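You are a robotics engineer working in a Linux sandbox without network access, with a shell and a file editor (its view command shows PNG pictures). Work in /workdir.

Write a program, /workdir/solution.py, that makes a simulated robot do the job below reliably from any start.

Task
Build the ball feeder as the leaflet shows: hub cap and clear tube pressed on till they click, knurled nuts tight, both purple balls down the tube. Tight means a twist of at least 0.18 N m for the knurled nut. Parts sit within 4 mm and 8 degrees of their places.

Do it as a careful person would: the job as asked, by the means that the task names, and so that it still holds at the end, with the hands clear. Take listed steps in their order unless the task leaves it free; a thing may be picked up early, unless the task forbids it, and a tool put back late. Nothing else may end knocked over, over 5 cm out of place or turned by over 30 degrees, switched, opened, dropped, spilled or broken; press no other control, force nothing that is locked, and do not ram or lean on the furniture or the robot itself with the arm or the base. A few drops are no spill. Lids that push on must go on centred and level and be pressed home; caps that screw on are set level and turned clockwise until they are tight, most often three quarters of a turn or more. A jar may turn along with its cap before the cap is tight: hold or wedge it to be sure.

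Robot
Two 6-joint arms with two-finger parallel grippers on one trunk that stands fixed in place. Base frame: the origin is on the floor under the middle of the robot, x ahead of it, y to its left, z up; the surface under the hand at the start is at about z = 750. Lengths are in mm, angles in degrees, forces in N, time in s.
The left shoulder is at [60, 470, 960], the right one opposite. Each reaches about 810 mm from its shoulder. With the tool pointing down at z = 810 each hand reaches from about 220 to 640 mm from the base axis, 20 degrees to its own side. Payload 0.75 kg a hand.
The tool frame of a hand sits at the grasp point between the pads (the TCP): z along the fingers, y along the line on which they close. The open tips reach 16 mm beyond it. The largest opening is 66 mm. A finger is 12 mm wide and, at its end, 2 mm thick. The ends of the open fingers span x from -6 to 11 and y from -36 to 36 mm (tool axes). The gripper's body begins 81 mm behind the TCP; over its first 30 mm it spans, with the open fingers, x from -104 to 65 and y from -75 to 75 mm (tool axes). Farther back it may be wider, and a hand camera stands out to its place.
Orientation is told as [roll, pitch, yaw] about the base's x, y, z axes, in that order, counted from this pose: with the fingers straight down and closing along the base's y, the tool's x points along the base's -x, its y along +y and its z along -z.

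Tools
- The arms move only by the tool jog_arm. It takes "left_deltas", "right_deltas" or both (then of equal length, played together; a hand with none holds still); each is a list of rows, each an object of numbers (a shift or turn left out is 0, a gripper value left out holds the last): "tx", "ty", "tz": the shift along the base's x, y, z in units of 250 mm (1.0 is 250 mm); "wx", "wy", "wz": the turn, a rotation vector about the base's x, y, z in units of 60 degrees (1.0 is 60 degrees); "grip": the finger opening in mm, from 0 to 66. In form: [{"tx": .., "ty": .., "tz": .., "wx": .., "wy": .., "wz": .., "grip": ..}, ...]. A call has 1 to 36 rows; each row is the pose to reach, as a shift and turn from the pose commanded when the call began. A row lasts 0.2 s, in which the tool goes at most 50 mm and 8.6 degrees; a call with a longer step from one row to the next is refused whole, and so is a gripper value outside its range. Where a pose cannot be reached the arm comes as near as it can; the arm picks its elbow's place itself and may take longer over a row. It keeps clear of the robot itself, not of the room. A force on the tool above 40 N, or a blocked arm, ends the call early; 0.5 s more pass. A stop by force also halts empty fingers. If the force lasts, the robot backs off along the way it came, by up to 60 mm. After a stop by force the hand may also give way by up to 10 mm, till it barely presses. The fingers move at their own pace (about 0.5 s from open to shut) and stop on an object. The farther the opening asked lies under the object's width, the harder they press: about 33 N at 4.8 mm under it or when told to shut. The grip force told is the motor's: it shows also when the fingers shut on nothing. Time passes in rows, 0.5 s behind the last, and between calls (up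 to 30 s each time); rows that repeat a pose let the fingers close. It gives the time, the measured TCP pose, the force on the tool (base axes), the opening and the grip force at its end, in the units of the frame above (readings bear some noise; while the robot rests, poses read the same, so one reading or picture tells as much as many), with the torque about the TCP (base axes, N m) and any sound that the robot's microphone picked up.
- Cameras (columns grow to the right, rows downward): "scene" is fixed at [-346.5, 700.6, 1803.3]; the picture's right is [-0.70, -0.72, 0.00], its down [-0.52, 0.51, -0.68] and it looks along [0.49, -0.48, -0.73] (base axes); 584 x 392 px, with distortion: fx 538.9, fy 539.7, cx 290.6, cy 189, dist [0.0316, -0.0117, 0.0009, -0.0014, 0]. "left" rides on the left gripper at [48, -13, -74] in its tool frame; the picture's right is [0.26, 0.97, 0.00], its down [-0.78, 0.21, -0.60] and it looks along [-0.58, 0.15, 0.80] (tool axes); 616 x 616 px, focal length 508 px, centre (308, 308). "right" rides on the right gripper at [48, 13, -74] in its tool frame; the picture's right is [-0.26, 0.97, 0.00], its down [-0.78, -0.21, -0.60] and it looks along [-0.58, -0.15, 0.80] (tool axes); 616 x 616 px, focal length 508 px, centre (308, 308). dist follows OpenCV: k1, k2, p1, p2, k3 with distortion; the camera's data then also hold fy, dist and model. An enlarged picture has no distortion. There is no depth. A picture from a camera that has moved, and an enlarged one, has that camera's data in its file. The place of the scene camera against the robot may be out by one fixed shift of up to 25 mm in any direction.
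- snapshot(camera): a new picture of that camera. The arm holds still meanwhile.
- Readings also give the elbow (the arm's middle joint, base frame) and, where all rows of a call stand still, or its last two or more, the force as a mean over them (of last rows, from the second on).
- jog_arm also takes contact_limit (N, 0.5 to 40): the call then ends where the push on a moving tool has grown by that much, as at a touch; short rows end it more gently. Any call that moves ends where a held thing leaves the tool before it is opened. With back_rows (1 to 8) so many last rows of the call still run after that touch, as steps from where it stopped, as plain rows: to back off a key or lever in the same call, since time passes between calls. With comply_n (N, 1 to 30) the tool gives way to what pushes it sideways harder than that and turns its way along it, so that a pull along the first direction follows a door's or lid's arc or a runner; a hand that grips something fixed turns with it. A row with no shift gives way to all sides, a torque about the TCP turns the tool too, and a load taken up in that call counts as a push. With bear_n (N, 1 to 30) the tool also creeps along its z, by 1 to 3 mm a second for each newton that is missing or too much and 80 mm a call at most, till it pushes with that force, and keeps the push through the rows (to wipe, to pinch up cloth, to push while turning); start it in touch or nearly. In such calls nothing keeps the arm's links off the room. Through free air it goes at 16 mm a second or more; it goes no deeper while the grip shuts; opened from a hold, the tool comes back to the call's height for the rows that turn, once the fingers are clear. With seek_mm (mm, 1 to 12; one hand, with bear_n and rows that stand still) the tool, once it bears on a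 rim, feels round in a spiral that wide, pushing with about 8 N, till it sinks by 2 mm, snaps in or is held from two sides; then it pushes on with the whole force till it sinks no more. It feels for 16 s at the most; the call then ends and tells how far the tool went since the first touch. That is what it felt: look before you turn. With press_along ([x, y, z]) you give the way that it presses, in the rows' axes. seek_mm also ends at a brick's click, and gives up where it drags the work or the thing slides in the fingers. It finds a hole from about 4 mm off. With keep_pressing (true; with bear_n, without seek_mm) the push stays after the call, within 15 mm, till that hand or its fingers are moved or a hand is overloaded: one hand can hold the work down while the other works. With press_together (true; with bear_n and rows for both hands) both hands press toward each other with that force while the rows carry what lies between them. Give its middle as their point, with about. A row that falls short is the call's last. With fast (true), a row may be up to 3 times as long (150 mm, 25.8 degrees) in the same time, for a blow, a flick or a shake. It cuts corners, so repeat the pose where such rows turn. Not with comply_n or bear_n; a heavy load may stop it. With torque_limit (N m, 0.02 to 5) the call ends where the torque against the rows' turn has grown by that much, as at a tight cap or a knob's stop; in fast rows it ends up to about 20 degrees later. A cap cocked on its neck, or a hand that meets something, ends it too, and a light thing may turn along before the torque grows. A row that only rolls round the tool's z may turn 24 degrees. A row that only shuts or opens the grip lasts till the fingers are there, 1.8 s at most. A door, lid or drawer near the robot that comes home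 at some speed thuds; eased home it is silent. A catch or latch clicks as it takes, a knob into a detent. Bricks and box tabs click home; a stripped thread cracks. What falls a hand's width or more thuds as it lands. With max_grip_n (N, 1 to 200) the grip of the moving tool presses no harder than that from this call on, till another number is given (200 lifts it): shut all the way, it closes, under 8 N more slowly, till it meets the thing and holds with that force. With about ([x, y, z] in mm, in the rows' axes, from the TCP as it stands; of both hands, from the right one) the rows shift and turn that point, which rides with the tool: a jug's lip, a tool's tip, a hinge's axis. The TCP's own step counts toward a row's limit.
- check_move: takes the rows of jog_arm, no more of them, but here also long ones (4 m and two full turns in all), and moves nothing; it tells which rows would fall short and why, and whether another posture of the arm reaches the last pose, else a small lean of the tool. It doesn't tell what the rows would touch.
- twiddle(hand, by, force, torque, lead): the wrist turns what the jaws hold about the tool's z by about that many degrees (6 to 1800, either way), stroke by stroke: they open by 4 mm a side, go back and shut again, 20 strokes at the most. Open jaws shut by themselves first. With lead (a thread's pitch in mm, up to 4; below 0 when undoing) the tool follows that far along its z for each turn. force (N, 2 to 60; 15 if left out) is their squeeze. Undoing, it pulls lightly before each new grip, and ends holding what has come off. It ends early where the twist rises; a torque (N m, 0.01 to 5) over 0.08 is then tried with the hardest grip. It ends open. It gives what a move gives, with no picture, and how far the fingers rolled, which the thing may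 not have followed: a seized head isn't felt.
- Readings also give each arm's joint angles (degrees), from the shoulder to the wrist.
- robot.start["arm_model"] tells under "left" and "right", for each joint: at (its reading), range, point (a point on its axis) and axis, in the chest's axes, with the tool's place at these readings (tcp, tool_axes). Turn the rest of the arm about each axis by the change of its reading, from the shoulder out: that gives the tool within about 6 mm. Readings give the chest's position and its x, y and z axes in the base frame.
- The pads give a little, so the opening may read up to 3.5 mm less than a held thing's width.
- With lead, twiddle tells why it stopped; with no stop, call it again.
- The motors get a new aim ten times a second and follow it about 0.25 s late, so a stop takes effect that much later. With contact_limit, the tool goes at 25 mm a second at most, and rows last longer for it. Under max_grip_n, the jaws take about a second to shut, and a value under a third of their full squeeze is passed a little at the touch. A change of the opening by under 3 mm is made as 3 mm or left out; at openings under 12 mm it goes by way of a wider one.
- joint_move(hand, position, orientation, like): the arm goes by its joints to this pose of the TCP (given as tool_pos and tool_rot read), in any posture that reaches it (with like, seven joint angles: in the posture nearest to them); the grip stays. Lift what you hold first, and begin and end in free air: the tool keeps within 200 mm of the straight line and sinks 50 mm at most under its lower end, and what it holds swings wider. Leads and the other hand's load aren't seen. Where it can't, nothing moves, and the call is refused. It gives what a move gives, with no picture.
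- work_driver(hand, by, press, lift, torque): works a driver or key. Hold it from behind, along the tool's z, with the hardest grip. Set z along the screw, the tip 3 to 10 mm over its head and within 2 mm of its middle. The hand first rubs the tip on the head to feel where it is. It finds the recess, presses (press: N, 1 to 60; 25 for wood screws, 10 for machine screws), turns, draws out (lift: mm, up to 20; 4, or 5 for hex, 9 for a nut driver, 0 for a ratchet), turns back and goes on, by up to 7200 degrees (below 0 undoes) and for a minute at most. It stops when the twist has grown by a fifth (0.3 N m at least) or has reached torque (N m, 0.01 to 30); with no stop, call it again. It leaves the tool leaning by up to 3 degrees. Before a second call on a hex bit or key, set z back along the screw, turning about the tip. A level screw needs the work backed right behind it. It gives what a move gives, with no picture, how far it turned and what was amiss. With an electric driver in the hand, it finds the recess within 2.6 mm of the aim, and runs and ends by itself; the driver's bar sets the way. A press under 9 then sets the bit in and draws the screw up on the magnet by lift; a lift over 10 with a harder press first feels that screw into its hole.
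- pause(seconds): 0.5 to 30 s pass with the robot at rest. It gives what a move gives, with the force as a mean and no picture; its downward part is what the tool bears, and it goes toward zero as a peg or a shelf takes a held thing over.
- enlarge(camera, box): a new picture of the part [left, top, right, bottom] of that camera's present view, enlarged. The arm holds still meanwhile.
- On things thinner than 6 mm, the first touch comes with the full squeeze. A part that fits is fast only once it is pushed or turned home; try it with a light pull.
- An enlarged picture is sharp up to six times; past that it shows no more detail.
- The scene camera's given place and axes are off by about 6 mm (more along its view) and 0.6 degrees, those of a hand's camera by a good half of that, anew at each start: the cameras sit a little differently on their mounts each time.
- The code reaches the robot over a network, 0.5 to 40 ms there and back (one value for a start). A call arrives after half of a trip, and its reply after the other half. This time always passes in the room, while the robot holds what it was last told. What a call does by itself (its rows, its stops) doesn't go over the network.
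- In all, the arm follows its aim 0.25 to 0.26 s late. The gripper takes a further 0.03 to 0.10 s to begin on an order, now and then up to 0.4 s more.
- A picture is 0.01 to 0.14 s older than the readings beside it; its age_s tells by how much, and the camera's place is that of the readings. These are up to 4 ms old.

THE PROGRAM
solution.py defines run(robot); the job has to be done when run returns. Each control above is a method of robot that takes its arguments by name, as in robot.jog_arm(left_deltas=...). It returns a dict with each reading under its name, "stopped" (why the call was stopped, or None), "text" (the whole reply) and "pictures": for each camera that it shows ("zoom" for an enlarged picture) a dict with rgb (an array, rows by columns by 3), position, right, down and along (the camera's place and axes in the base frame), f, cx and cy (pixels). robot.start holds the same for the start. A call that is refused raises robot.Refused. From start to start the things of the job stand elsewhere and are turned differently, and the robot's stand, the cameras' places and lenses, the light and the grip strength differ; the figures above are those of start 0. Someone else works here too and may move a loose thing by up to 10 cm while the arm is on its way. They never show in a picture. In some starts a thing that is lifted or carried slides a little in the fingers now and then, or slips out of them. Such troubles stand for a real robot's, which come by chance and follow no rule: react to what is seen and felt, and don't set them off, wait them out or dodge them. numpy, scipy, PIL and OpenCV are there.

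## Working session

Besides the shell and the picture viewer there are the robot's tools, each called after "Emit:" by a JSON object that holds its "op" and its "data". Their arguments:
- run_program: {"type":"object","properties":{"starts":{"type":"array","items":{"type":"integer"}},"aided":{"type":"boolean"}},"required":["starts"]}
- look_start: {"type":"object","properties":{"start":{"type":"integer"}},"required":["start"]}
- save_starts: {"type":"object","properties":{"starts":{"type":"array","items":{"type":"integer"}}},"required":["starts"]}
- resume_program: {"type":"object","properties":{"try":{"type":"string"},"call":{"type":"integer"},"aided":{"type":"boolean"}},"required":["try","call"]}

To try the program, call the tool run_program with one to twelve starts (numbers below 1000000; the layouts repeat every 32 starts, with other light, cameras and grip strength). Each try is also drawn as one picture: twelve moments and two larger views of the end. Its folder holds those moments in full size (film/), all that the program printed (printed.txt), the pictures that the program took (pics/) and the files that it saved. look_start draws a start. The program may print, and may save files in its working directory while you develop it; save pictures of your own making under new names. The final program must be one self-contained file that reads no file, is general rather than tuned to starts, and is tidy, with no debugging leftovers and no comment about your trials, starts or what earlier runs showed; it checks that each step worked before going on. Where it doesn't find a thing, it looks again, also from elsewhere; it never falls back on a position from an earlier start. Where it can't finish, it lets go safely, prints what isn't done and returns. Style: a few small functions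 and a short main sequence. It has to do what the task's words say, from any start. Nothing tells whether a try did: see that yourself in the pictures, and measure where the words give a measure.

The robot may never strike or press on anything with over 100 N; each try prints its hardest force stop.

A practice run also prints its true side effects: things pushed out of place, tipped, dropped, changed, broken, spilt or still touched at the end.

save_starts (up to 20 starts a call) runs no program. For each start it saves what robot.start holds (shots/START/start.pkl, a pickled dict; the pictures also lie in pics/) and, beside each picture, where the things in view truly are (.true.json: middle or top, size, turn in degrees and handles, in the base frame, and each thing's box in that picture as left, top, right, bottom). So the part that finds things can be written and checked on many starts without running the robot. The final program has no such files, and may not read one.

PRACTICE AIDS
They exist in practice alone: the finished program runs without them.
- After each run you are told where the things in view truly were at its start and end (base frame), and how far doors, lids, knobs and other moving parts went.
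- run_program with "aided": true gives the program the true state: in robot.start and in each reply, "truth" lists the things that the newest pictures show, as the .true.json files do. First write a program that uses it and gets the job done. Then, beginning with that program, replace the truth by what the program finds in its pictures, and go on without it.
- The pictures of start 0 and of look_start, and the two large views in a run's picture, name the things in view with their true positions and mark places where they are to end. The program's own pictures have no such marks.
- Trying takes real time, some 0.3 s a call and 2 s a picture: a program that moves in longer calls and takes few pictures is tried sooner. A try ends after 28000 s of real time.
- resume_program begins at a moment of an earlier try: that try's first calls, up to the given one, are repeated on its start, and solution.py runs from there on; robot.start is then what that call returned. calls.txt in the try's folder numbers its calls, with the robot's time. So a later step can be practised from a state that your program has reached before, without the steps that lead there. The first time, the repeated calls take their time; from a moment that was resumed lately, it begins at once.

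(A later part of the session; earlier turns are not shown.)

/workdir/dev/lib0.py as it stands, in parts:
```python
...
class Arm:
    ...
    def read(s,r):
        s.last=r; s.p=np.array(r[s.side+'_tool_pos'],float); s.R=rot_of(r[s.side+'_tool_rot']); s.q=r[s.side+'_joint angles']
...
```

View /workdir/tmp/a.png

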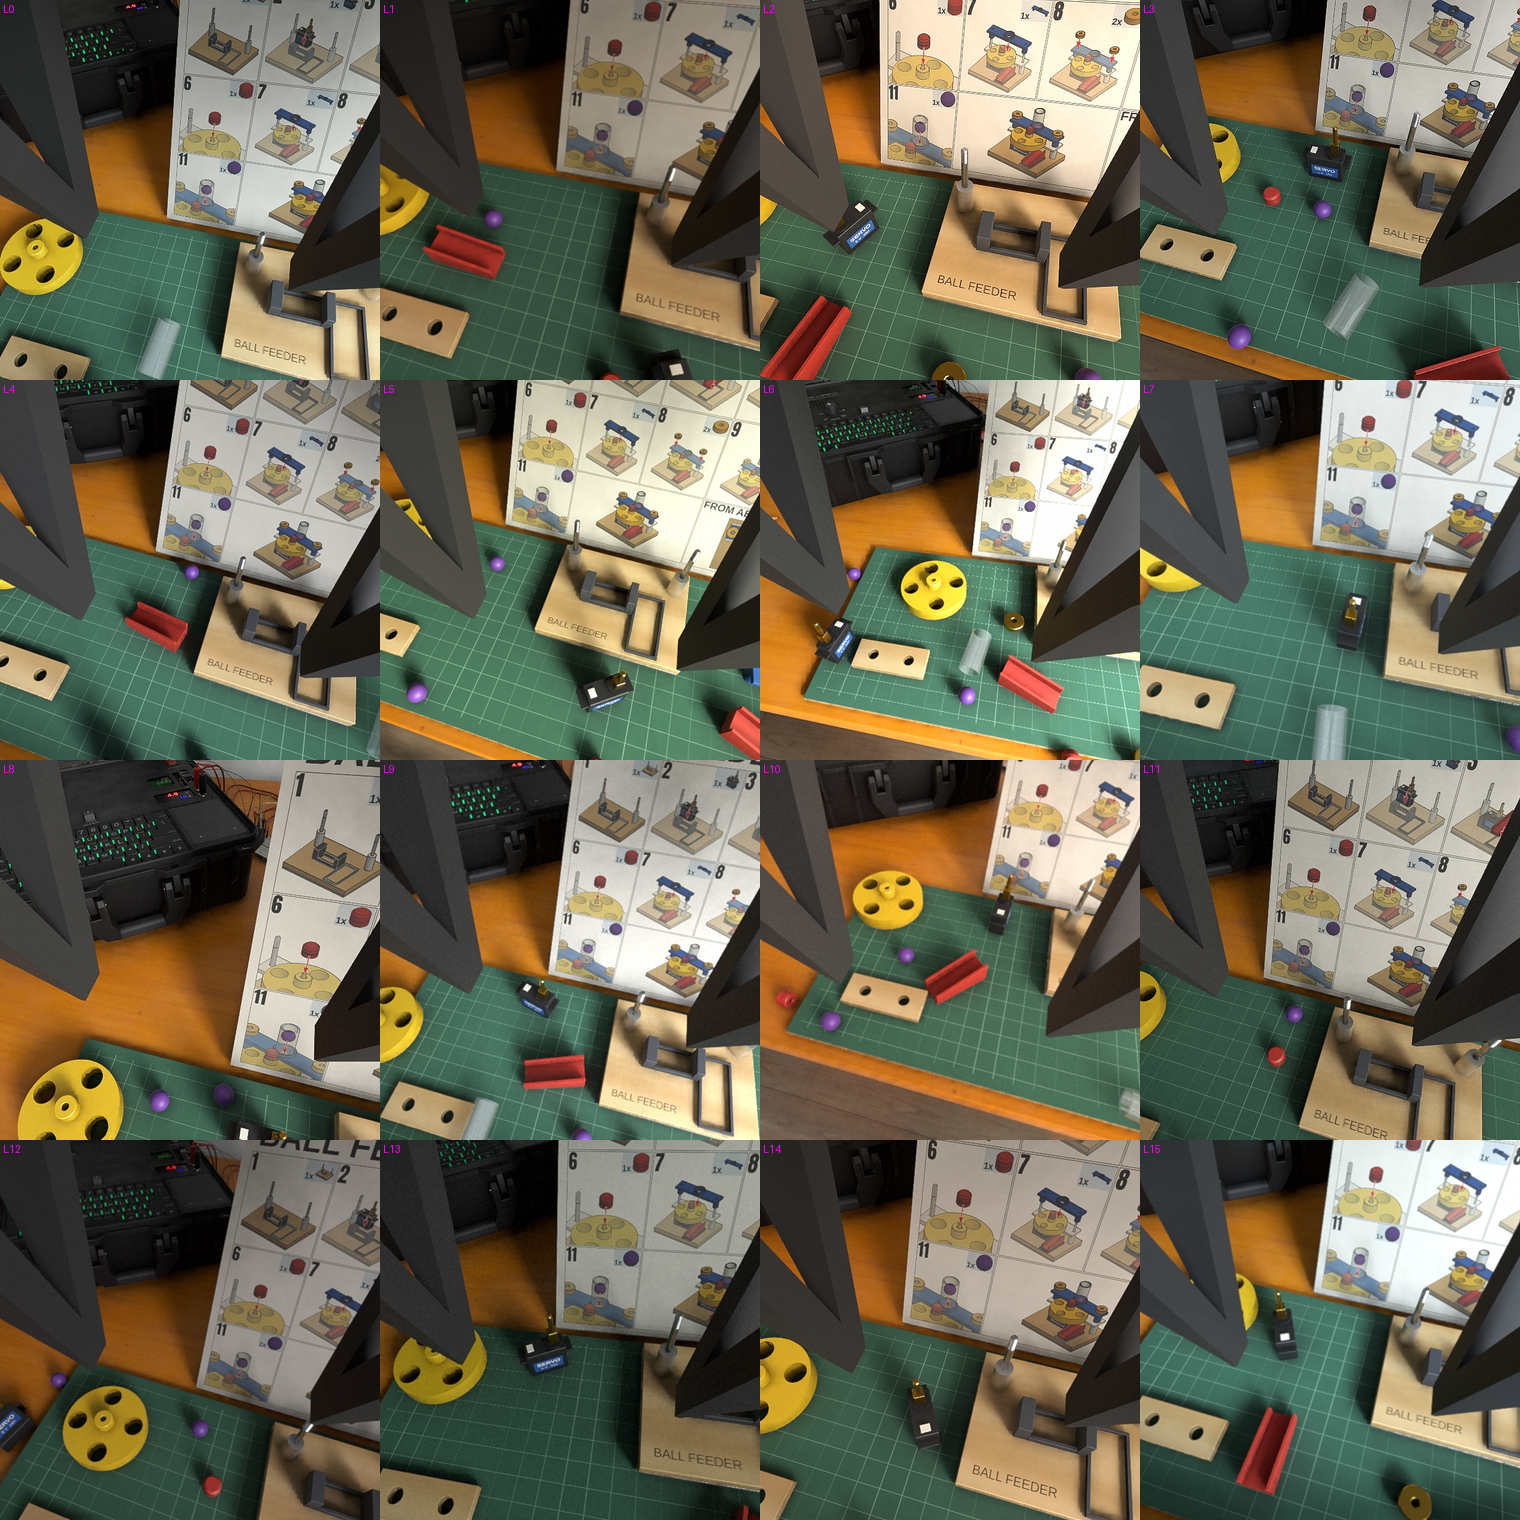

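```bash
cd /workdir; sed -i 's/b=np.array(\[-45,50,48,15,55,-20.\])/b=np.array([-45,40,53,15,58,-20.])/' dev/id2.py; cp dev/id2.py solution.py
```

```text
(no output)
```

Emit:
{"op": "run_program", "data": {"starts": [3,6,10]}}

```text
start 3: the program ran to its end; ended at 112 s after 100 calls; force stops 0; side effects: none; picture: runs/009_start3/film.png
truly, at the start (base frame, mm): servo middle [510.0, 155.0, 795.0], turned -90.0 degrees; ball chute middle [336.0, 0.0, 771.0], turned -151.0 degrees; shelf plate middle [525.0, -210.0, 767.0], turned -90.0 degrees; pocket wheel middle [490.0, 308.0, 772.0], turned 151.0 degrees; tube bridge middle [438.0, -251.0, 774.0], turned 81.0 degrees; purple ball middle [455.0, 145.0, 766.0], turned -133.0 degrees; purple ball middle [319.0, 178.0, 766.0], turned -139.0 degrees; knurled nut middle [322.0, -134.0, 764.0], turned -13.0 degrees; knurled nut middle [331.0, -240.0, 764.0], turned 7.0 degrees; hub cap middle [459.0, 204.0, 764.0], turned 43.0 degrees; clear tube middle [367.0, 93.0, 770.0], turned -7.0 degrees; green work board middle [440.0, 10.0, 757.0], turned -90.0 degrees; feeder base middle [490.0, 10.0, 807.0], turned -90.0 degrees; ball feeder leaflet middle [672.0, -20.0, 883.0], turned -90.0 degrees; craft stick middle [595.0, -400.0, 751.0], turned -78.0 degrees
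truly, at the end (base frame, mm): servo middle [510.0, 155.0, 795.0], turned -90.0 degrees; ball chute middle [336.0, 0.0, 771.0], turned -151.0 degrees; shelf plate middle [525.0, -210.0, 767.0], turned -90.0 degrees; pocket wheel middle [490.0, 308.0, 772.0], turned 151.0 degrees; tube bridge middle [438.0, -251.0, 774.0], turned 81.0 degrees; purple ball middle [455.0, 145.0, 766.0], turned -133.0 degrees; purple ball middle [319.0, 178.0, 766.0], turned -139.0 degrees; knurled nut middle [322.0, -134.0, 764.0], turned -13.0 degrees; knurled nut middle [331.0, -240.0, 764.0], turned 7.0 degrees; hub cap middle [459.0, 204.0, 764.0], turned 43.0 degrees; clear tube middle [367.0, 93.0, 770.0], turned -7.0 degrees; ball feeder leaflet middle [672.0, -20.0, 883.0], turned -90.0 degrees; feeder base middle [490.0, 10.0, 807.0], turned -90.0 degrees; green work board middle [440.0, 10.0, 757.0], turned -90.0 degrees; right arrow key middle [796.0, 302.0, 854.0], slid to -0.0 (shut 0.0, open 2.0); down arrow key middle [785.0, 319.0, 854.0], slid to -0.0 (shut 0.0, open 2.0)
truly, parts that move: right arrow key slides from 0 (shut) to 2 (open) mm: -0 at the start, -0 to -0 on the way, -0 at the end; down arrow key slides from 0 (shut) to 2 (open) mm: -0 at the start, -0 to -0 on the way, -0 at the end

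start 6: the program ran to its end; ended at 112 s after 100 calls; force stops 0; side effects: none; picture: runs/009_start6/film.png
truly, at the start (base frame, mm): servo middle [432.0, 282.0, 795.0], turned 169.0 degrees; ball chute middle [423.0, 45.0, 771.0], turned -20.0 degrees; shelf plate middle [575.0, -260.0, 767.0], turned -90.0 degrees; pocket wheel middle [539.0, 183.0, 772.0], turned -161.0 degrees; tube bridge middle [502.0, -260.0, 774.0], turned -90.0 degrees; purple ball middle [399.0, 114.0, 766.0], turned -98.0 degrees; purple ball middle [551.0, 312.0, 759.0], turned -14.0 degrees; knurled nut middle [503.0, 68.0, 764.0], turned -10.0 degrees; knurled nut middle [366.0, -68.0, 764.0], turned 175.0 degrees; hub cap middle [357.0, 1.0, 760.0], turned 100.0 degrees; clear tube middle [451.0, 111.0, 770.0], turned 35.0 degrees; green work board middle [490.0, -40.0, 757.0], turned -90.0 degrees; feeder base middle [540.0, -40.0, 807.0], turned -90.0 degrees; ball feeder leaflet middle [722.0, -70.0, 883.0], turned -90.0 degrees; craft stick middle [645.0, -450.0, 751.0], turned -78.0 degrees
truly, at the end (base frame, mm): servo middle [432.0, 282.0, 795.0], turned 169.0 degrees; ball chute middle [423.0, 45.0, 771.0], turned -20.0 degrees; shelf plate middle [575.0, -260.0, 767.0], turned -90.0 degrees; pocket wheel middle [539.0, 183.0, 772.0], turned -161.0 degrees; tube bridge middle [502.0, -260.0, 774.0], turned -90.0 degrees; purple ball middle [399.0, 114.0, 766.0], turned -98.0 degrees; purple ball middle [551.0, 312.0, 759.0], turned -14.0 degrees; knurled nut middle [503.0, 68.0, 764.0], turned -10.0 degrees; knurled nut middle [366.0, -68.0, 764.0], turned 175.0 degrees; hub cap middle [357.0, 1.0, 760.0], turned 100.0 degrees;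 clear tube middle [451.0, 111.0, 770.0], turned 35.0 degrees; feeder base middle [540.0, -40.0, 807.0], turned -90.0 degrees; green work board middle [490.0, -40.0, 757.0], turned -90.0 degrees; ball feeder leaflet middle [722.0, -70.0, 883.0], turned -90.0 degrees; carrying handle middle [777.0, 292.0, 793.0], turned to 0.0 degrees (shut 0.0, open 90.0); down arrow key middle [835.0, 269.0, 854.0], slid to -0.0 (shut 0.0, open 2.0)
truly, parts that move: carrying handle turns from 0 (shut) to 90 (open) degrees: 0 at the start, 0 to 0 on the way, 0 at the end; right arrow key slides from 0 (shut) to 2 (open) mm: -0 at the start, -0 to -0 on the way, -0 at the end; down arrow key slides from 0 (shut) to 2 (open) mm: -0 at the start, -0 to -0 on the way, -0 at the end

start 10: the program ran to its end; ended at 114 s after 100 calls; force stops 0; side effects: none; picture: runs/009_start10/film.png
truly, at the start (base frame, mm): servo middle [572.0, 57.0, 795.0], turned -5.0 degrees; ball chute middle [469.0, 91.0, 771.0], turned -133.0 degrees; shelf plate middle [575.0, -310.0, 767.0], turned -90.0 degrees; pocket wheel middle [566.0, 210.0, 772.0], turned -20.0 degrees; tube bridge middle [477.0, -264.0, 774.0], turned -48.0 degrees; purple ball middle [385.0, 205.0, 766.0], turned -95.0 degrees; purple ball middle [484.0, 157.0, 766.0], turned 162.0 degrees; knurled nut middle [371.0, -362.0, 764.0], turned 160.0 degrees; knurled nut middle [463.0, -422.0, 764.0], turned -4.0 degrees; hub cap middle [398.0, 268.0, 759.0], turned -6.0 degrees; clear tube middle [379.0, -115.0, 770.0], turned 2.0 degrees; green work board middle [490.0, -90.0, 757.0], turned -90.0 degrees; feeder base middle [540.0, -90.0, 807.0], turned -90.0 degrees; craft stick middle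 [645.0, -500.0, 751.0], turned -78.0 degrees; green ball middle [690.0, -587.0, 769.0], turned 90.0 degrees; ball feeder leaflet middle [722.0, -120.0, 883.0], turned -90.0 degrees
truly, at the end (base frame, mm): servo middle [572.0, 57.0, 795.0], turned -5.0 degrees; ball chute middle [469.0, 91.0, 771.0], turned -133.0 degrees; shelf plate middle [575.0, -310.0, 767.0], turned -90.0 degrees; pocket wheel middle [566.0, 210.0, 772.0], turned -20.0 degrees; tube bridge middle [477.0, -264.0, 774.0], turned -48.0 degrees; purple ball middle [385.0, 205.0, 766.0], turned -95.0 degrees; purple ball middle [484.0, 157.0, 766.0], turned 162.0 degrees; knurled nut middle [371.0, -362.0, 764.0], turned 160.0 degrees; knurled nut middle [463.0, -422.0, 764.0], turned -4.0 degrees; hub cap middle [398.0, 268.0, 759.0], turned -6.0 degrees; clear tube middle [379.0, -115.0, 770.0], turned 2.0 degrees; feeder base middle [540.0, -90.0, 807.0], turned -90.0 degrees; green work board middle [490.0, -90.0, 757.0], turned -90.0 degrees; ball feeder leaflet middle [722.0, -120.0, 883.0], turned -90.0 degrees; carrying handle middle [777.0, 242.0, 793.0], turned to 0.0 degrees (shut 0.0, open 90.0); craft stick middle [645.0, -500.0, 751.0], turned -78.0 degrees
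truly, parts that move: carrying handle turns from 0 (shut) to 90 (open) degrees: 0 at the start, 0 to 0 on the way, 0 at the end
```

```bash
cd /workdir; python3 - <<'E'
import pickle,numpy as np,sys
sys.path.insert(0,'dev')
from id2 import *
np.set_printoptions(precision=1,suppress=True,linewidth=250,floatmode='fixed',sign=' ')
O=[pickle.load(open(f'runs/009_start{s}/id.pkl','rb')) for s in (3,6,10)]
Z=Rot.from_euler('z',45,degrees=True).as_matrix()
for i,rows in enumerate(zip(*O)):
    tag=rows[0][0]
    if tag=='-': continue
    print(f'{tag:6s}{rows[0][4]:5.1f}',*[Z@(r[2][:3,3]-(r[1][:3,3] if tag[0]!='j' else o[i-1][2][:3,3])) for r,o in zip(rows,O)], (ik(rows[0][2])-ik(rows[0][1]))*10,rows[0][5] or '')
print(O[0][-2][6])
E
```

```text
far     3.5 [-1.6 -1.0 -3.9] [-3.4 -1.6 -4.0] [-2.1 -0.7 -2.6] [  2.0   1.3   1.5 -11.7   3.0   7.4] 
ilc2    5.8 [ 0.2  0.2  3.4] [ 0.7 -0.6  0.4] [ 0.7 -0.2  5.3] [ 2.4 -4.4  2.1 -8.1 -3.7  9.2] 
ilc2    8.1 [ 0.4 -0.1  0.0] [ 0.1  0.4 -0.8] [-0.7  0.6  4.4] [  2.7   0.5  -2.0 -10.6   0.1  10.2] 
ilc2   10.3 [ 0.9  0.4  3.5] [-1.7  1.4  3.5] [-0.4  0.4  3.8] [  3.3   0.5  -8.3 -12.1   4.9  13.6] 
ilc2   12.6 [ 0.2  0.0  4.4] [-1.0  0.6  1.4] [-0.3  1.0  4.0] [ 2.2 -4.5  0.4 -8.3 -1.9  9.5] 
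ilc2   14.8 [ 0.2  0.0  2.1] [-1.9  1.1  2.0] [-0.7  1.1  3.7] [ 2.4 -1.9 -1.0 -9.3 -0.3 10.3] 
ilc4   17.4 [-0.1  2.1  2.7] [-1.8  2.0  2.0] [-0.3  2.0  5.2] [ 4.3 -3.0  0.1 -8.9 -1.1  8.1] 
ilc4   20.0 [ 0.0  0.9  1.6] [-1.6  1.9  2.9] [-2.0  0.5  1.5] [  4.0  -3.3   2.6 -11.7  -4.1   8.9] 
ilc4   22.7 [ 0.5  1.0  3.6] [-0.0  2.2  2.4] [-0.6  1.2  3.0] [  3.7  -0.4  -6.9 -11.7   4.7  11.1] 
ilc4   25.3 [ 0.3  2.4  3.2] [ 0.5  1.4  2.2] [-0.1  1.9  4.0] [ 4.6 -1.0 -4.6 -9.9  2.5  9.6] 
ilc4   27.9 [ 0.2  1.5  3.1] [-0.7  1.0  2.0] [ 0.6  0.9  3.7] [  4.0  -1.8  -3.0 -10.5   1.2  12.7] 
down1  29.9 [ 0.8  0.2 -1.0] [-2.0  0.6 -2.2] [-0.2  0.4  1.8] [  3.8   2.9  -5.1 -14.3   1.8  13.5] 
down1  32.0 [ 0.2  0.3 -2.3] [-1.2 -0.2 -0.3] [-1.0 -0.3 -1.6] [  3.8   2.3  -1.9 -13.8   0.4  11.9] 
down1  34.0 [ 0.1  0.2 -2.1] [-2.4 -0.1 -3.5] [ 0.2 -0.2  0.4] [  4.0   2.6  -3.3 -14.9   2.1  13.8] 
down1  36.0 [ 0.2  0.5 -3.0] [-0.6 -0.3  0.7] [ 1.4 -0.1  3.2] [  4.3   3.2  -2.5 -14.9   0.8  13.8] 
down3  38.5 [ 0.7  0.2 -1.1] [-1.9 -0.2 -1.6] [ 0.5 -0.3 -0.4] [  3.8   2.7  -4.6 -14.2   1.5  13.3] 
down3  40.9 [ 1.2  0.0  0.2] [-0.5 -0.3  0.9] [ 0.5 -0.4 -0.5] [  3.5   2.9  -7.2 -14.1   2.9  13.4] 
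down3  43.3 [ 0.5 -0.2 -2.6] [-1.1 -0.4 -0.9] [ 0.2 -0.4 -0.7] [  3.7   3.7  -4.2 -15.3   1.8  14.6] 
down3  45.7 [ 0.8 -0.1 -1.0] [-1.2 -0.5 -0.5] [ 0.6 -0.1  0.3] [  3.6   3.7  -6.9 -14.7   3.8  13.8] 
down8  49.1 [ 1.2 -0.1 -0.7] [-1.0 -0.3 -0.6] [-0.6 -0.1 -3.6] [  3.5   3.8  -7.4 -14.3   3.2  13.4] 
down8  52.6 [ 1.0 -0.6 -2.1] [-1.1 -0.3 -0.5] [ 0.4 -0.2 -0.1] [  3.3   4.2  -5.8 -14.9   2.0  14.1] 
down8  56.0 [ 0.5 -0.3 -4.9] [-0.9 -0.2 -1.1] [-0.3 -0.3 -2.2] [  3.4   4.9  -2.3 -13.9   0.1  13.0] 
down8  59.4 [ 0.7 -0.4 -2.4] [-1.3 -0.2 -1.7] [-0.5 -0.1 -3.0] [  3.4   3.5  -3.9 -14.8   0.8  13.9] 
j1     61.5 [ 0.1  0.1  0.3] [ 0.1 -0.1  0.2] [ 0.8 -0.6  2.3] [  3.2   3.7   6.3 -11.7  -2.4   9.9] 
j1     62.4 [ 0.5 -0.2  2.5] [ 0.6 -0.4  2.7] [ 0.1 -0.2  0.2] [  2.6   3.4   2.7 -11.9  -0.7  11.3] 
j1     63.3 [ 0.0  0.0  0.2] [ 0.1  0.1  0.1] [ 0.1  0.1  0.3] [  2.2   3.4   2.3 -11.9  -0.3  11.4] 
j1     64.2 [ 0.1  0.0  0.1] [ 0.1 -0.1  0.0] [-0.5  0.2  0.2] [  1.8   3.9   1.2 -12.0   0.2  11.5] 
j1     65.1 [-0.0 -0.1  0.1] [ 0.0  0.4  0.0] [ 0.2  0.9  0.0] [  1.4   3.7   1.4 -12.5   0.0  12.7] 
j1     66.0 [-0.1  0.3  2.1] [ 0.3  0.6 -0.1] [ 0.1  0.0  0.3] [  1.2   3.9  -3.0 -12.6   4.5  11.1] 
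j1     66.9 [ 0.1  0.1  0.2] [ 0.0  0.0  0.0] [ 0.1  0.8  4.3] [  0.8   4.1  -3.9 -12.7   5.1  11.3] 
j1     67.8 [-0.1  0.8  0.0] [ 0.1  0.1  0.1] [ 0.1  0.1  0.1] [  1.2   3.9  -3.5 -12.5   5.0  11.0] 
j1     68.8 [ 0.1  0.8  0.0] [ 0.1  0.1  0.0] [-0.0  0.1 -0.1] [  1.5   4.6  -4.8 -12.4   5.6  10.8] 
j1     69.7 [ 0.1  0.1  0.1] [-0.1  0.1  0.1] [ 0.0  0.4 -0.1] [  1.1   3.9  -3.3 -12.0   3.9  10.4] 
j1     70.6 [ 0.0  1.0 -0.1] [-0.2  1.3  0.2] [-0.1  0.1  0.0] [  1.6   4.2  -3.6 -11.9   3.9  10.2] 
j1     71.5 [ 0.1  0.1  0.0] [ 0.1  0.1  0.0] [ 0.2  0.5  0.1] [  1.2   4.4  -4.0 -12.0   4.1  10.4] 
j1     72.4 [ 0.1  0.1  0.1] [-0.1  1.3  0.0] [ 0.0  0.0  0.0] [  1.3   4.3  -4.1 -13.3   3.9  11.4] 
j1     73.3 [-0.2  1.2  0.1] [ 0.1  0.2  0.0] [ 0.1  0.6 -0.2] [  1.8   4.0  -3.7 -12.7   3.9  11.9] 
j4     74.2 [ 0.1  0.0  0.0] [-0.1  0.5 -0.1] [-0.1  1.0  0.1] [  1.8   4.5  -4.5 -13.6   4.2  11.9] 
j4     75.2 [ 0.1  1.4  0.4] [ 0.1  0.1  0.1] [ 0.1  0.1  0.0] [  2.0   5.4  -6.5 -10.5   5.5   8.0] 
j4     76.1 [ 0.1  0.1  0.0] [-0.1  0.5  0.0] [ 0.0  0.0  0.0] [  2.0   5.6  -6.9 -11.4   5.7   8.1] 
j4     77.0 [ 0.1 -0.1  0.0] [ 0.1  0.1  0.1] [ 0.1  0.1  0.0] [  2.0   5.8  -7.3 -12.2   5.9   8.1] 
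j4     77.9 [ 0.1  0.1  0.0] [-0.1  0.4  0.0] [-0.1  0.6  0.1] [  2.0   6.1  -7.7 -13.0   6.1   8.2] 
j4     78.8 [ 0.1  0.1  0.0] [-0.1  0.4 -0.1] [ 0.1  0.1  0.0] [  2.0   5.3  -6.0 -13.4   4.2   7.7] 
j4     79.7 [ 0.1  0.2 -0.2] [-0.1  1.5  0.2] [ 0.0  0.0  0.0] [  1.9   5.8  -6.5 -13.1   4.5   7.1] 
j4     80.6 [ 0.0  0.0  0.0] [ 0.1  0.1  0.1] [ 0.7  1.6  0.7] [  1.9   5.8  -6.5 -13.9   4.5   7.1] 
j4     81.5 [ 0.1  0.1  0.0] [-0.1 -0.0  0.0] [ 0.1  0.1 -0.1] [  2.0   6.1  -6.9 -14.7   4.7   7.3] 
j4     82.5 [ 0.1  0.1  0.0] [ 0.1  0.1  0.1] [ 0.0  0.0 -0.1] [  2.1   6.3  -7.4 -15.6   4.8   7.4] 
j4     83.4 [ 0.1  2.3  0.7] [ 0.0  0.0  0.0] [ 0.0  0.0  0.0] [ 2.2  6.5 -8.0 -9.4  4.7  7.7] 
j4     84.3 [ 0.1  0.1  0.0] [ 0.1  0.1  0.1] [ 0.0  0.0 -0.1] [  2.3   6.8  -8.4 -10.3   4.9   7.9] 
j4     85.2 [ 0.1 -0.1 -0.1] [ 0.0  0.0  0.0] [ 0.1  0.4  0.0] [  2.2   7.0  -8.6 -11.1   4.9   7.8] 
j4     86.1 [ 0.4  0.1  0.1] [-0.1  2.0  0.4] [-0.4  0.6 -0.2] [  2.4   6.9  -8.3 -12.1   3.5   8.7] 
j5     87.0 [-0.1 -0.1 -0.2] [ 0.0  0.0  0.0] [-1.0  0.1 -0.6] [  2.3   6.7  -7.5 -12.0   2.1   8.5] 
j5     87.9 [-0.4 -0.2 -3.2] [ 0.1  0.0  0.0] [ 0.0  0.0  0.1] [  2.3   5.8  -0.1 -12.1  -4.3   8.1] 
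j5     88.9 [-0.1  0.1 -0.2] [ 0.0  0.0 -0.2] [ 0.1  0.1  0.0] [  2.0   5.8   0.2 -10.8  -5.1   7.2] 
j5     89.8 [-2.2  0.6  0.6] [-0.1 -0.0 -0.2] [ 0.0  0.0  0.0] [  2.3   5.3  -1.8 -10.6   2.9   9.4] 
j5     90.7 [ 0.1  0.0  0.2] [-0.4  0.1 -1.7] [-0.1  0.1  0.0] [  2.3   5.8  -3.0 -10.7   2.8   9.6] 
j5     91.7 [ 0.0  0.0  0.1] [ 0.0  0.0  0.0] [-1.9  1.1 -0.7] [  2.3   5.8  -3.2 -10.7   2.2   9.7] 
j5     92.6 [-0.0 -0.3 -0.1] [-0.8 -0.0 -1.2] [ 0.4  0.0  0.2] [  2.2   5.7  -3.0 -11.2   1.2   8.9] 
j5     93.5 [-0.1  0.1  0.1] [ 0.0  0.0  0.0] [ 0.0  0.0  0.0] [  2.2   5.5  -2.8 -11.2   0.4   8.9] 
j5     94.4 [ 0.1  0.1  0.0] [ 0.0  0.0  0.1] [ 0.2 -0.1  0.0] [  2.3   5.7  -3.2 -11.3  -0.2   9.1] 
j5     95.3 [ 0.0  0.0 -0.1] [-0.2 -0.2 -0.6] [-0.1  0.1 -0.1] [  2.3   5.7  -3.0 -11.3  -1.2   9.0] 
j5     96.3 [-0.3 -0.0 -0.5] [-0.1  0.1  0.0] [-1.4  0.4 -1.6] [  2.4   5.7  -2.3 -11.6  -1.7   9.2] 
j5     97.2 [-1.8 -0.2  0.0] [ 0.0  0.0  0.0] [ 0.0  0.0  0.1] [  2.4   5.8  -4.5 -13.2   5.3  11.9] 
j5     98.1 [ 0.1  0.1  0.2] [-2.3  0.1 -0.3] [ 0.0  0.0  0.0] [  2.5   6.1  -5.4 -13.3   5.0  12.1] 
j5     99.0 [ 0.3  0.0  0.1] [ 0.0  0.0  0.2] [ 0.0  0.0  0.0] [  2.4   6.1  -5.2 -12.9   3.1  11.8] 
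down  101.4 [  2.0  -1.9 -14.5] [ 0.1 -0.7 -7.7] [ 0.5 -0.6 -5.6] [  2.5  17.4  -9.9 -16.1   4.7  14.5] 
small 102.4 [  1.8  -1.9 -15.9] [-0.5 -0.7 -9.8] [ 1.2 -0.4 -3.5] [  2.6  19.0 -10.8 -16.4   6.1  14.2] 
small 103.3 [  1.2  -1.9 -17.7] [-0.2 -0.7 -9.3] [ 0.9  0.0 -3.9] [  2.4  18.3  -6.4 -15.8   3.4  14.2] 
small 104.3 [  0.5  -2.1 -17.7] [-0.1 -0.7 -8.4] [ 0.9 -0.1 -3.0] [  2.3  16.6  -3.2 -15.8   2.0  14.0] 
small 105.2 [  0.5  -1.7 -15.9] [-0.4 -0.7 -7.9] [-0.0 -0.2 -5.2] [  2.6  16.1  -5.5 -16.1   3.5  15.2] 
down  107.7 [  1.7  -1.7 -11.2] [-0.2 -0.6 -9.5] [ 1.1 -0.3 -2.7] [  2.7  13.6  -8.4 -16.1   4.0  13.9] 
bear  108.8 [  1.2  -1.6 -22.2] [ -0.3  -0.4 -18.1] [  1.2  -0.4 -11.6] [  2.8  14.5  10.0 -13.8 -11.6   9.1] 
bear  109.9 [  1.2  -1.6 -31.4] [ -1.1  -0.5 -27.7] [  0.5  -0.4 -20.9] [  2.8  14.7  27.2 -11.6 -28.5   4.4] 
bear  111.0 [  0.3  -1.5 -41.0] [ -1.3  -0.6 -35.7] [  0.3  -0.2 -28.0] [  2.8  14.9  44.7  -9.4 -43.7   0.6] 
up    112.1 [ -0.0  -0.6 -39.4] [ -2.1  -0.4 -40.9] [ -0.8  -0.1 -36.6] [  3.1   0.6  68.4  -7.4 -54.1  -4.0] 
time_s: 111.0
left_tool_pos: [543.7, 60.4, 955.8]
left_tool_rot: [6.6, -29.1, -31.8]
left_contact_force: [5.3, -4.9, 0.4]
left_mean force: [6.19, -5.74, 0.72]
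left_ft_torque: [0.03, 0.11, 0.02]
left_finger_gap: 66.1
left_grasp_force: 0.1
left_joint angles: [44.2, 41.5, 0.0, 51.6, -14.3, 60.5, 18.2]
left_elbow: [235.0, 300.0, 1144.9]
right_tool_pos: [371.4, -189.2, 1003.0]
right_tool_rot: [-0.5, 0.8, 0.2]
right_contact_force: [-0.4, 0.1, -0.2]
right_mean force: [0.2, 0.14, -0.18]
right_ft_torque: [0.0, 0.03, -0.03]
right_finger_gap: 66.1
right_grasp_force: 0.0
right_joint angles: [42.0, 12.9, 0.0, 84.1, 0.2, 84.0, 41.7]
right_elbow: [152.9, -386.1, 1239.0]
left joints allow a turn about the tool's z of: [190.0, -150.0]
chest position: [0.2, -0.1, 960.0]
chest axes: [[1.0, 0.0, 0.0], [0.0, 1.0, 0.0], [0.0, 0.0, 1.0]]
```

```bash
cd /workdir
mkdir -p src; cat > src/a_geometry.py <<'E'
"""Builds the ball feeder as its leaflet shows.

Lengths are in mm, angles in degrees. Poses are 4x4 matrices in the bench frame: its origin is
on the mat under the middle of the feeder's base, and its axes run along the mat's grid.
The hand cameras calibrate each arm on that grid and find the parts by colour and outline.
"""
import cv2
import numpy as np
from numpy.linalg import inv, norm
from scipy.optimize import least_squares
from scipy.spatial import ConvexHull
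from scipy.spatial.transform import Rotation

cv2.setNumThreads(1)


class Trouble(Exception):
    """A step did not work out."""


# ---------------------------------------------------------------- poses and solids

def pose(shift=(0, 0, 0), turn=(0, 0, 0)):
    T = np.eye(4)
    T[:3, :3] = Rotation.from_rotvec(turn, degrees=True).as_matrix()
    T[:3, 3] = shift
    return T


def spin(angle):
    return pose(turn=(0, 0, angle))


def above(T, height):
    return pose((0, 0, height)) @ T


def moved(T, step):
    """T shifted by step[:3] and turned about its own origin by step[3:]."""
    U = pose(T[:3, 3] + step[:3], step[3:])
    U[:3, :3] = U[:3, :3] @ T[:3, :3]
    return U


def offset(A, B):
    """The step that moves B onto A."""
    turn = Rotation.from_matrix(A[..., :3, :3] @ np.swapaxes(B[..., :3, :3], -1, -2))
    return np.concatenate([A[..., :3, 3] - B[..., :3, 3], turn.as_rotvec(degrees=True)], -1)


def carry(T, points):
    return np.asarray(points) @ T[:3, :3].T + T[:3, 3]


def unit(v):
    return v / norm(v, axis=-1, keepdims=True)


def dot(a, b):
    return (a * b).sum(-1)


def lean(T):
    """The angle between the z axis of T and the vertical."""
    return np.degrees(np.arccos(np.clip(T[..., 2, 2], -1, 1)))


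class Solid:
    """A convex solid. Each row of edges is a point, its tangent and the two faces' normals."""

    def __init__(self, corners, pitch=1.5):
        corners = np.array(corners, float)
        hull = ConvexHull(corners)
        faces, edges = hull.equations, []
        for i, (triangle, neighbours) in enumerate(zip(hull.simplices, hull.neighbors)):
            for k, j in enumerate(neighbours):
                if j > i and faces[i, :3] @ faces[j, :3] < .9999:
                    a, b = corners[np.delete(triangle, k)]
                    n = int(norm(b - a) / pitch) + 1
                    frame = np.r_[unit(b - a), faces[i, :3], faces[j, :3]]
                    edges += [np.r_[a + (b - a) * (m + .5) / n, frame] for m in range(n)]
        self.corners, self.edges = corners[hull.vertices], np.array(edges)
        self.faces = np.unique(faces.round(5), axis=0)
        self.triangles = corners[hull.simplices]
        self.low, self.high = corners.min(0), corners.max(0)


def box(x0, x1, y0, y1, z0, z1, bevel=0, pitch=1.5):
    low, high = np.array([x0, y0, z0]), np.array([x1, y1, z1])
    return Solid([np.where(side, high, low) - (2 * side - 1) * bevel * (1 - axis)
                  for side in map(np.array, np.ndindex(2, 2, 2)) for axis in np.eye(3)], pitch)


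def lathe(profile, x=0, y=0, sides=24):
    angles = np.arange(sides) * 2 * np.pi / sides
    return Solid([(x + r * np.cos(a), y + r * np.sin(a), z) for r, z in profile for a in angles])


def hole(radius, z, x=0, y=0):
    """The edge points of a round hole in an upward face."""
    a = np.linspace(0, 2 * np.pi, max(16, int(radius * 4)), endpoint=False)
    c, s, o = np.cos(a), np.sin(a), 0 * a
    return np.c_[x + radius * c, y + radius * s, z + o, -s, c, o, o, o, o + 1, o, o, o + 1]


class Shape:
    """A few solids and holes in the frame of one thing."""

    def __init__(self, solids, holes=()):
        self.solids = solids
        self.edges = np.vstack([s.edges for s in solids] + list(holes))
        self.is_hole = np.arange(len(self.edges)) >= sum(len(s.edges) for s in solids)
        self.corners = np.vstack([s.corners for s in solids])
        self.low, self.high = self.corners.min(0), self.corners.max(0)
        self.middle, self.radius = (self.low + self.high) / 2, norm(self.high - self.low) / 2

    def hides(self, eye, points, swell=-.15):
        """Which of the points lie behind the shape as seen from the eye."""
        hidden = np.zeros(len(points), bool)
        for solid in self.solids:
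            normals, levels = solid.faces[:, :3], solid.faces[:, 3] - swell
            a, b = normals @ eye + levels, points @ normals.T + levels
            near = np.flatnonzero(~(b[:, a > 0] > 0).any(1))
            b = b[near]
            t = a / np.where(a == b, 1e-9, a - b)
            enter = np.where(a > 0, t, 0).max(1)
            leave = np.where((a <= 0) & (b > 0), t, 1).min(1)
            hidden[near[enter < leave]] = True
        return hidden

    def outline(self, eye):
        """The edges that the eye sees: points, tangents, and outward normals on the silhouette."""
        points, tangents, first, second = np.split(self.edges, 4, axis=1)
        sight = eye - points
        a, b = dot(sight, first) > 0, dot(sight, second) > 0
        crease = a & b & ((dot(first, second) < .5) | self.is_hole)
        keep = np.flatnonzero((a != b) | crease)
        keep = keep[~self.hides(eye, points[keep])]
        out = unit(np.cross(sight[keep], tangents[keep]))
        out *= (np.sign(dot(out, (first + second)[keep])) * (a != b)[keep])[:, None]
        return points[keep], tangents[keep], out

    def distance(self, points, reach=30.):
        """How near the nearest point comes to the shape; reach if none comes that near."""
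        points = points[((points > self.low - reach) & (points < self.high + reach)).all(1)]
        for solid in self.solids:
            near = points[((points > solid.low - reach) & (points < solid.high + reach)).all(1)]
            if len(near):
                reach = min(reach, (near @ solid.faces[:, :3].T + solid.faces[:, 3]).max(1).min())
        return reach

    def skin(self, pitch):
        """Points spread over the whole surface."""
        points = []
        for a, b, c in np.vstack([s.triangles for s in self.solids]):
            n = int(max(norm(b - a), norm(c - a), norm(c - b)) / pitch * 1.5) + 1
            i, j = np.tril_indices(n + 1)
            points.append(a + np.outer(i - j, b - a) / n + np.outer(j, c - a) / n)
        points = np.vstack([self.corners] + points)
        return points[np.unique(np.floor(points / pitch), axis=0, return_index=True)[1]]

E
cat > src/b_models.py <<'E'

# ---------------------------------------------------------------- the kit and the gripper

POSTS = [(32, 62), (32, -62)]
MAT = np.array([(-175, -340), (75, 340)])
TABLE_LEVEL = -7
GRID = 20

SLAB = box(-62, 62, -80, 80, 0, 18, .5)
BASE = Shape(
    [SLAB, box(-14, 14, 30.6, 41.7, 18, 43.5, .3), box(-14, 14, -19, -10.6, 18, 43.5, .3),
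     box(-14, -10.7, -10.6, 30.6, 18, 25.5), box(10.7, 14, -10.6, 30.6, 18, 25.5),
     box(-58.5, 14.6, -54, -51.4, 18, 21), box(-58.5, 14.6, -22.8, -20.2, 18, 21),
     box(-58.5, -55.9, -54, -20.2, 18, 21), box(12, 14.6, -54, -20.2, 18, 21)]
    + [lathe([(8, 18), (8, 51)], *post) for post in POSTS]
    + [lathe([(3, 51), (3, 97.8), (1.8, 99)], *post, 16) for post in POSTS])
SERVO = Shape([box(-20, 20, -10, 10, 0, 36, 1), box(-27, 27, -9, 9, 26, 28.5, .2),
               lathe([(9, 36), (9, 39)], 10), box(5.5, 14.5, -4.5, 4.5, 39, 55, .4),
               lathe([(2.5, 55), (2.5, 74.8), (1.3, 76)], 10, 0, 16),
               box(-17, -11, -4, 4, 36, 37.4)])
CHUTE = Shape([Solid([(x, y, z) for x in xs for y, z in ((-33, 0), (33, 0), (-33, a), (33, b))])
               for xs, a, b in (((-13.5, -10.7), 16, 28), ((10.7, 13.5), 16, 28),
                                ((-10.7, 10.7), 5, 18.7))])
SHELF = Shape([box(-72, 72, -20, 20, 0, 5, .3)], [hole(3.6, 5, x) for x in (-62, 62)])
WHEEL = Shape([lathe([(46, 0), (46, 18)], sides=64), lathe([(9.5, 18), (9.5, 29.2), (8.7, 30)])],
              [hole(3, 30)] + [hole(10.5, 18, *c) for c in ((32, 0), (0, 32), (-32, 0), (0, -32))])
CAP = Shape([lathe([(9, 0), (9, 12), (7, 14)])])
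BRIDGE = Shape([box(-72, 72, -17, 17, 20.5, 27.5, .3),
                lathe([(16.5, 27.5), (16.5, 34.3), (15.8, 35)], sides=32)]
               + [lathe([(8, 0), (8, 20.5)], x) for x in (-62, 62)],
               [hole(13.5, 35), hole(3.55, 27.5, -62), hole(3.55, 27.5, 62)])
NUT = Shape([lathe([(13, 5), (13, 13.2), (12.2, 14)], sides=32), lathe([(5.4, 0), (5.4, 5)])],
            [hole(3.3, 14)])
TUBE = Shape([lathe([(13, 0), (13, 52)], sides=32)])
BALL = Shape([lathe([(9.5 * np.sin(a), 9.5 - 9.5 * np.cos(a)) for a in np.linspace(.1, 3.04, 11)])])
LEAFLET = Shape([Solid([(x, y, z) for y in (-245, 185) for x, z in ((82, -7), (278, 262), (330, -7))], 99)])

FINGER_TIP = [(-1.65, 0, 16.1), (8.33, 0, 16.1), (-1.65, 1.9, 16.1), (8.33, 1.9, 16.1),
              (-17.2, 4.25, -28), (19, 4.25, -28), (-20, 21.3, -28), (17.1, 21.3, -28)]
FINGER_ROOT = FINGER_TIP[4:] + [(x, y, z) for x in (-28, 28) for y in (6, 28) for z in (-46, -74)]


def finger(side, corners):
    return Solid(np.array(corners) * (1, side, 1), 1.)


FINGERS = {side: Shape([finger(side, FINGER_TIP), finger(side, FINGER_ROOT)]) for side in (-1, 1)}
FINGER_SKIN = {side: shape.skin(3) for side, shape in FINGERS.items()}
PALM_SKIN = Shape([box(*size, pitch=99) for size in (
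    (-22, 30, -75, 75, -101, -74), (30, 66, -25, 25, -96, -71), (-112, -20, -25, 25, -140, -96),
    (-40, 40, -40, 40, -240, -101))]).skin(9)


def hand_skin(gap):
    """Points on the gripper's fingers, in the tool frame."""
    return np.vstack([FINGER_SKIN[side] + (0, side * gap / 2, 0) for side in (-1, 1)])

E
python3 - <<'E'
import time,pickle,numpy as np
t=time.time(); exec(open('src/a_geometry.py').read()+open('src/b_models.py').read()); print(time.time()-t,len(PALM_SKIN),len(FINGER_SKIN[1]),[len(s.edges) for s in (BASE,SERVO,CHUTE,WHEEL,BALL)])
t=time.time(); o=BASE.outline(np.array([-200,50,200.])); print(time.time()-t,len(o[0]))
for s in (0,3,7,12):
    st=pickle.load(open(f'shots/{s}/start.pkl','rb'))
    print(st['arm_model']['left']['point'][:2],st['arm_model']['right']['point'][:2])
E
```

```text
0.4799671173095703 1280 1398 [5808, 1672, 770, 1888, 912]
0.0029137134552001953 1535
[[60.0, 470.0, -48.0], [60.0, 470.0, 0.0]] [[60.0, -470.0, -48.1], [60.0, -470.0, 0.0]]
[[60.0, 470.0, -48.0], [60.0, 470.0, 0.0]] [[60.0, -470.0, -48.1], [60.0, -470.0, 0.0]]
[[60.0, 470.0, -48.1], [60.0, 470.0, 0.0]] [[60.0, -470.0, -48.0], [60.0, -470.0, 0.0]]
[[60.0, 470.0, -48.1], [60.0, 470.0, 0.0]] [[60.0, -470.0, -48.0], [60.0, -470.0, 0.0]]
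```

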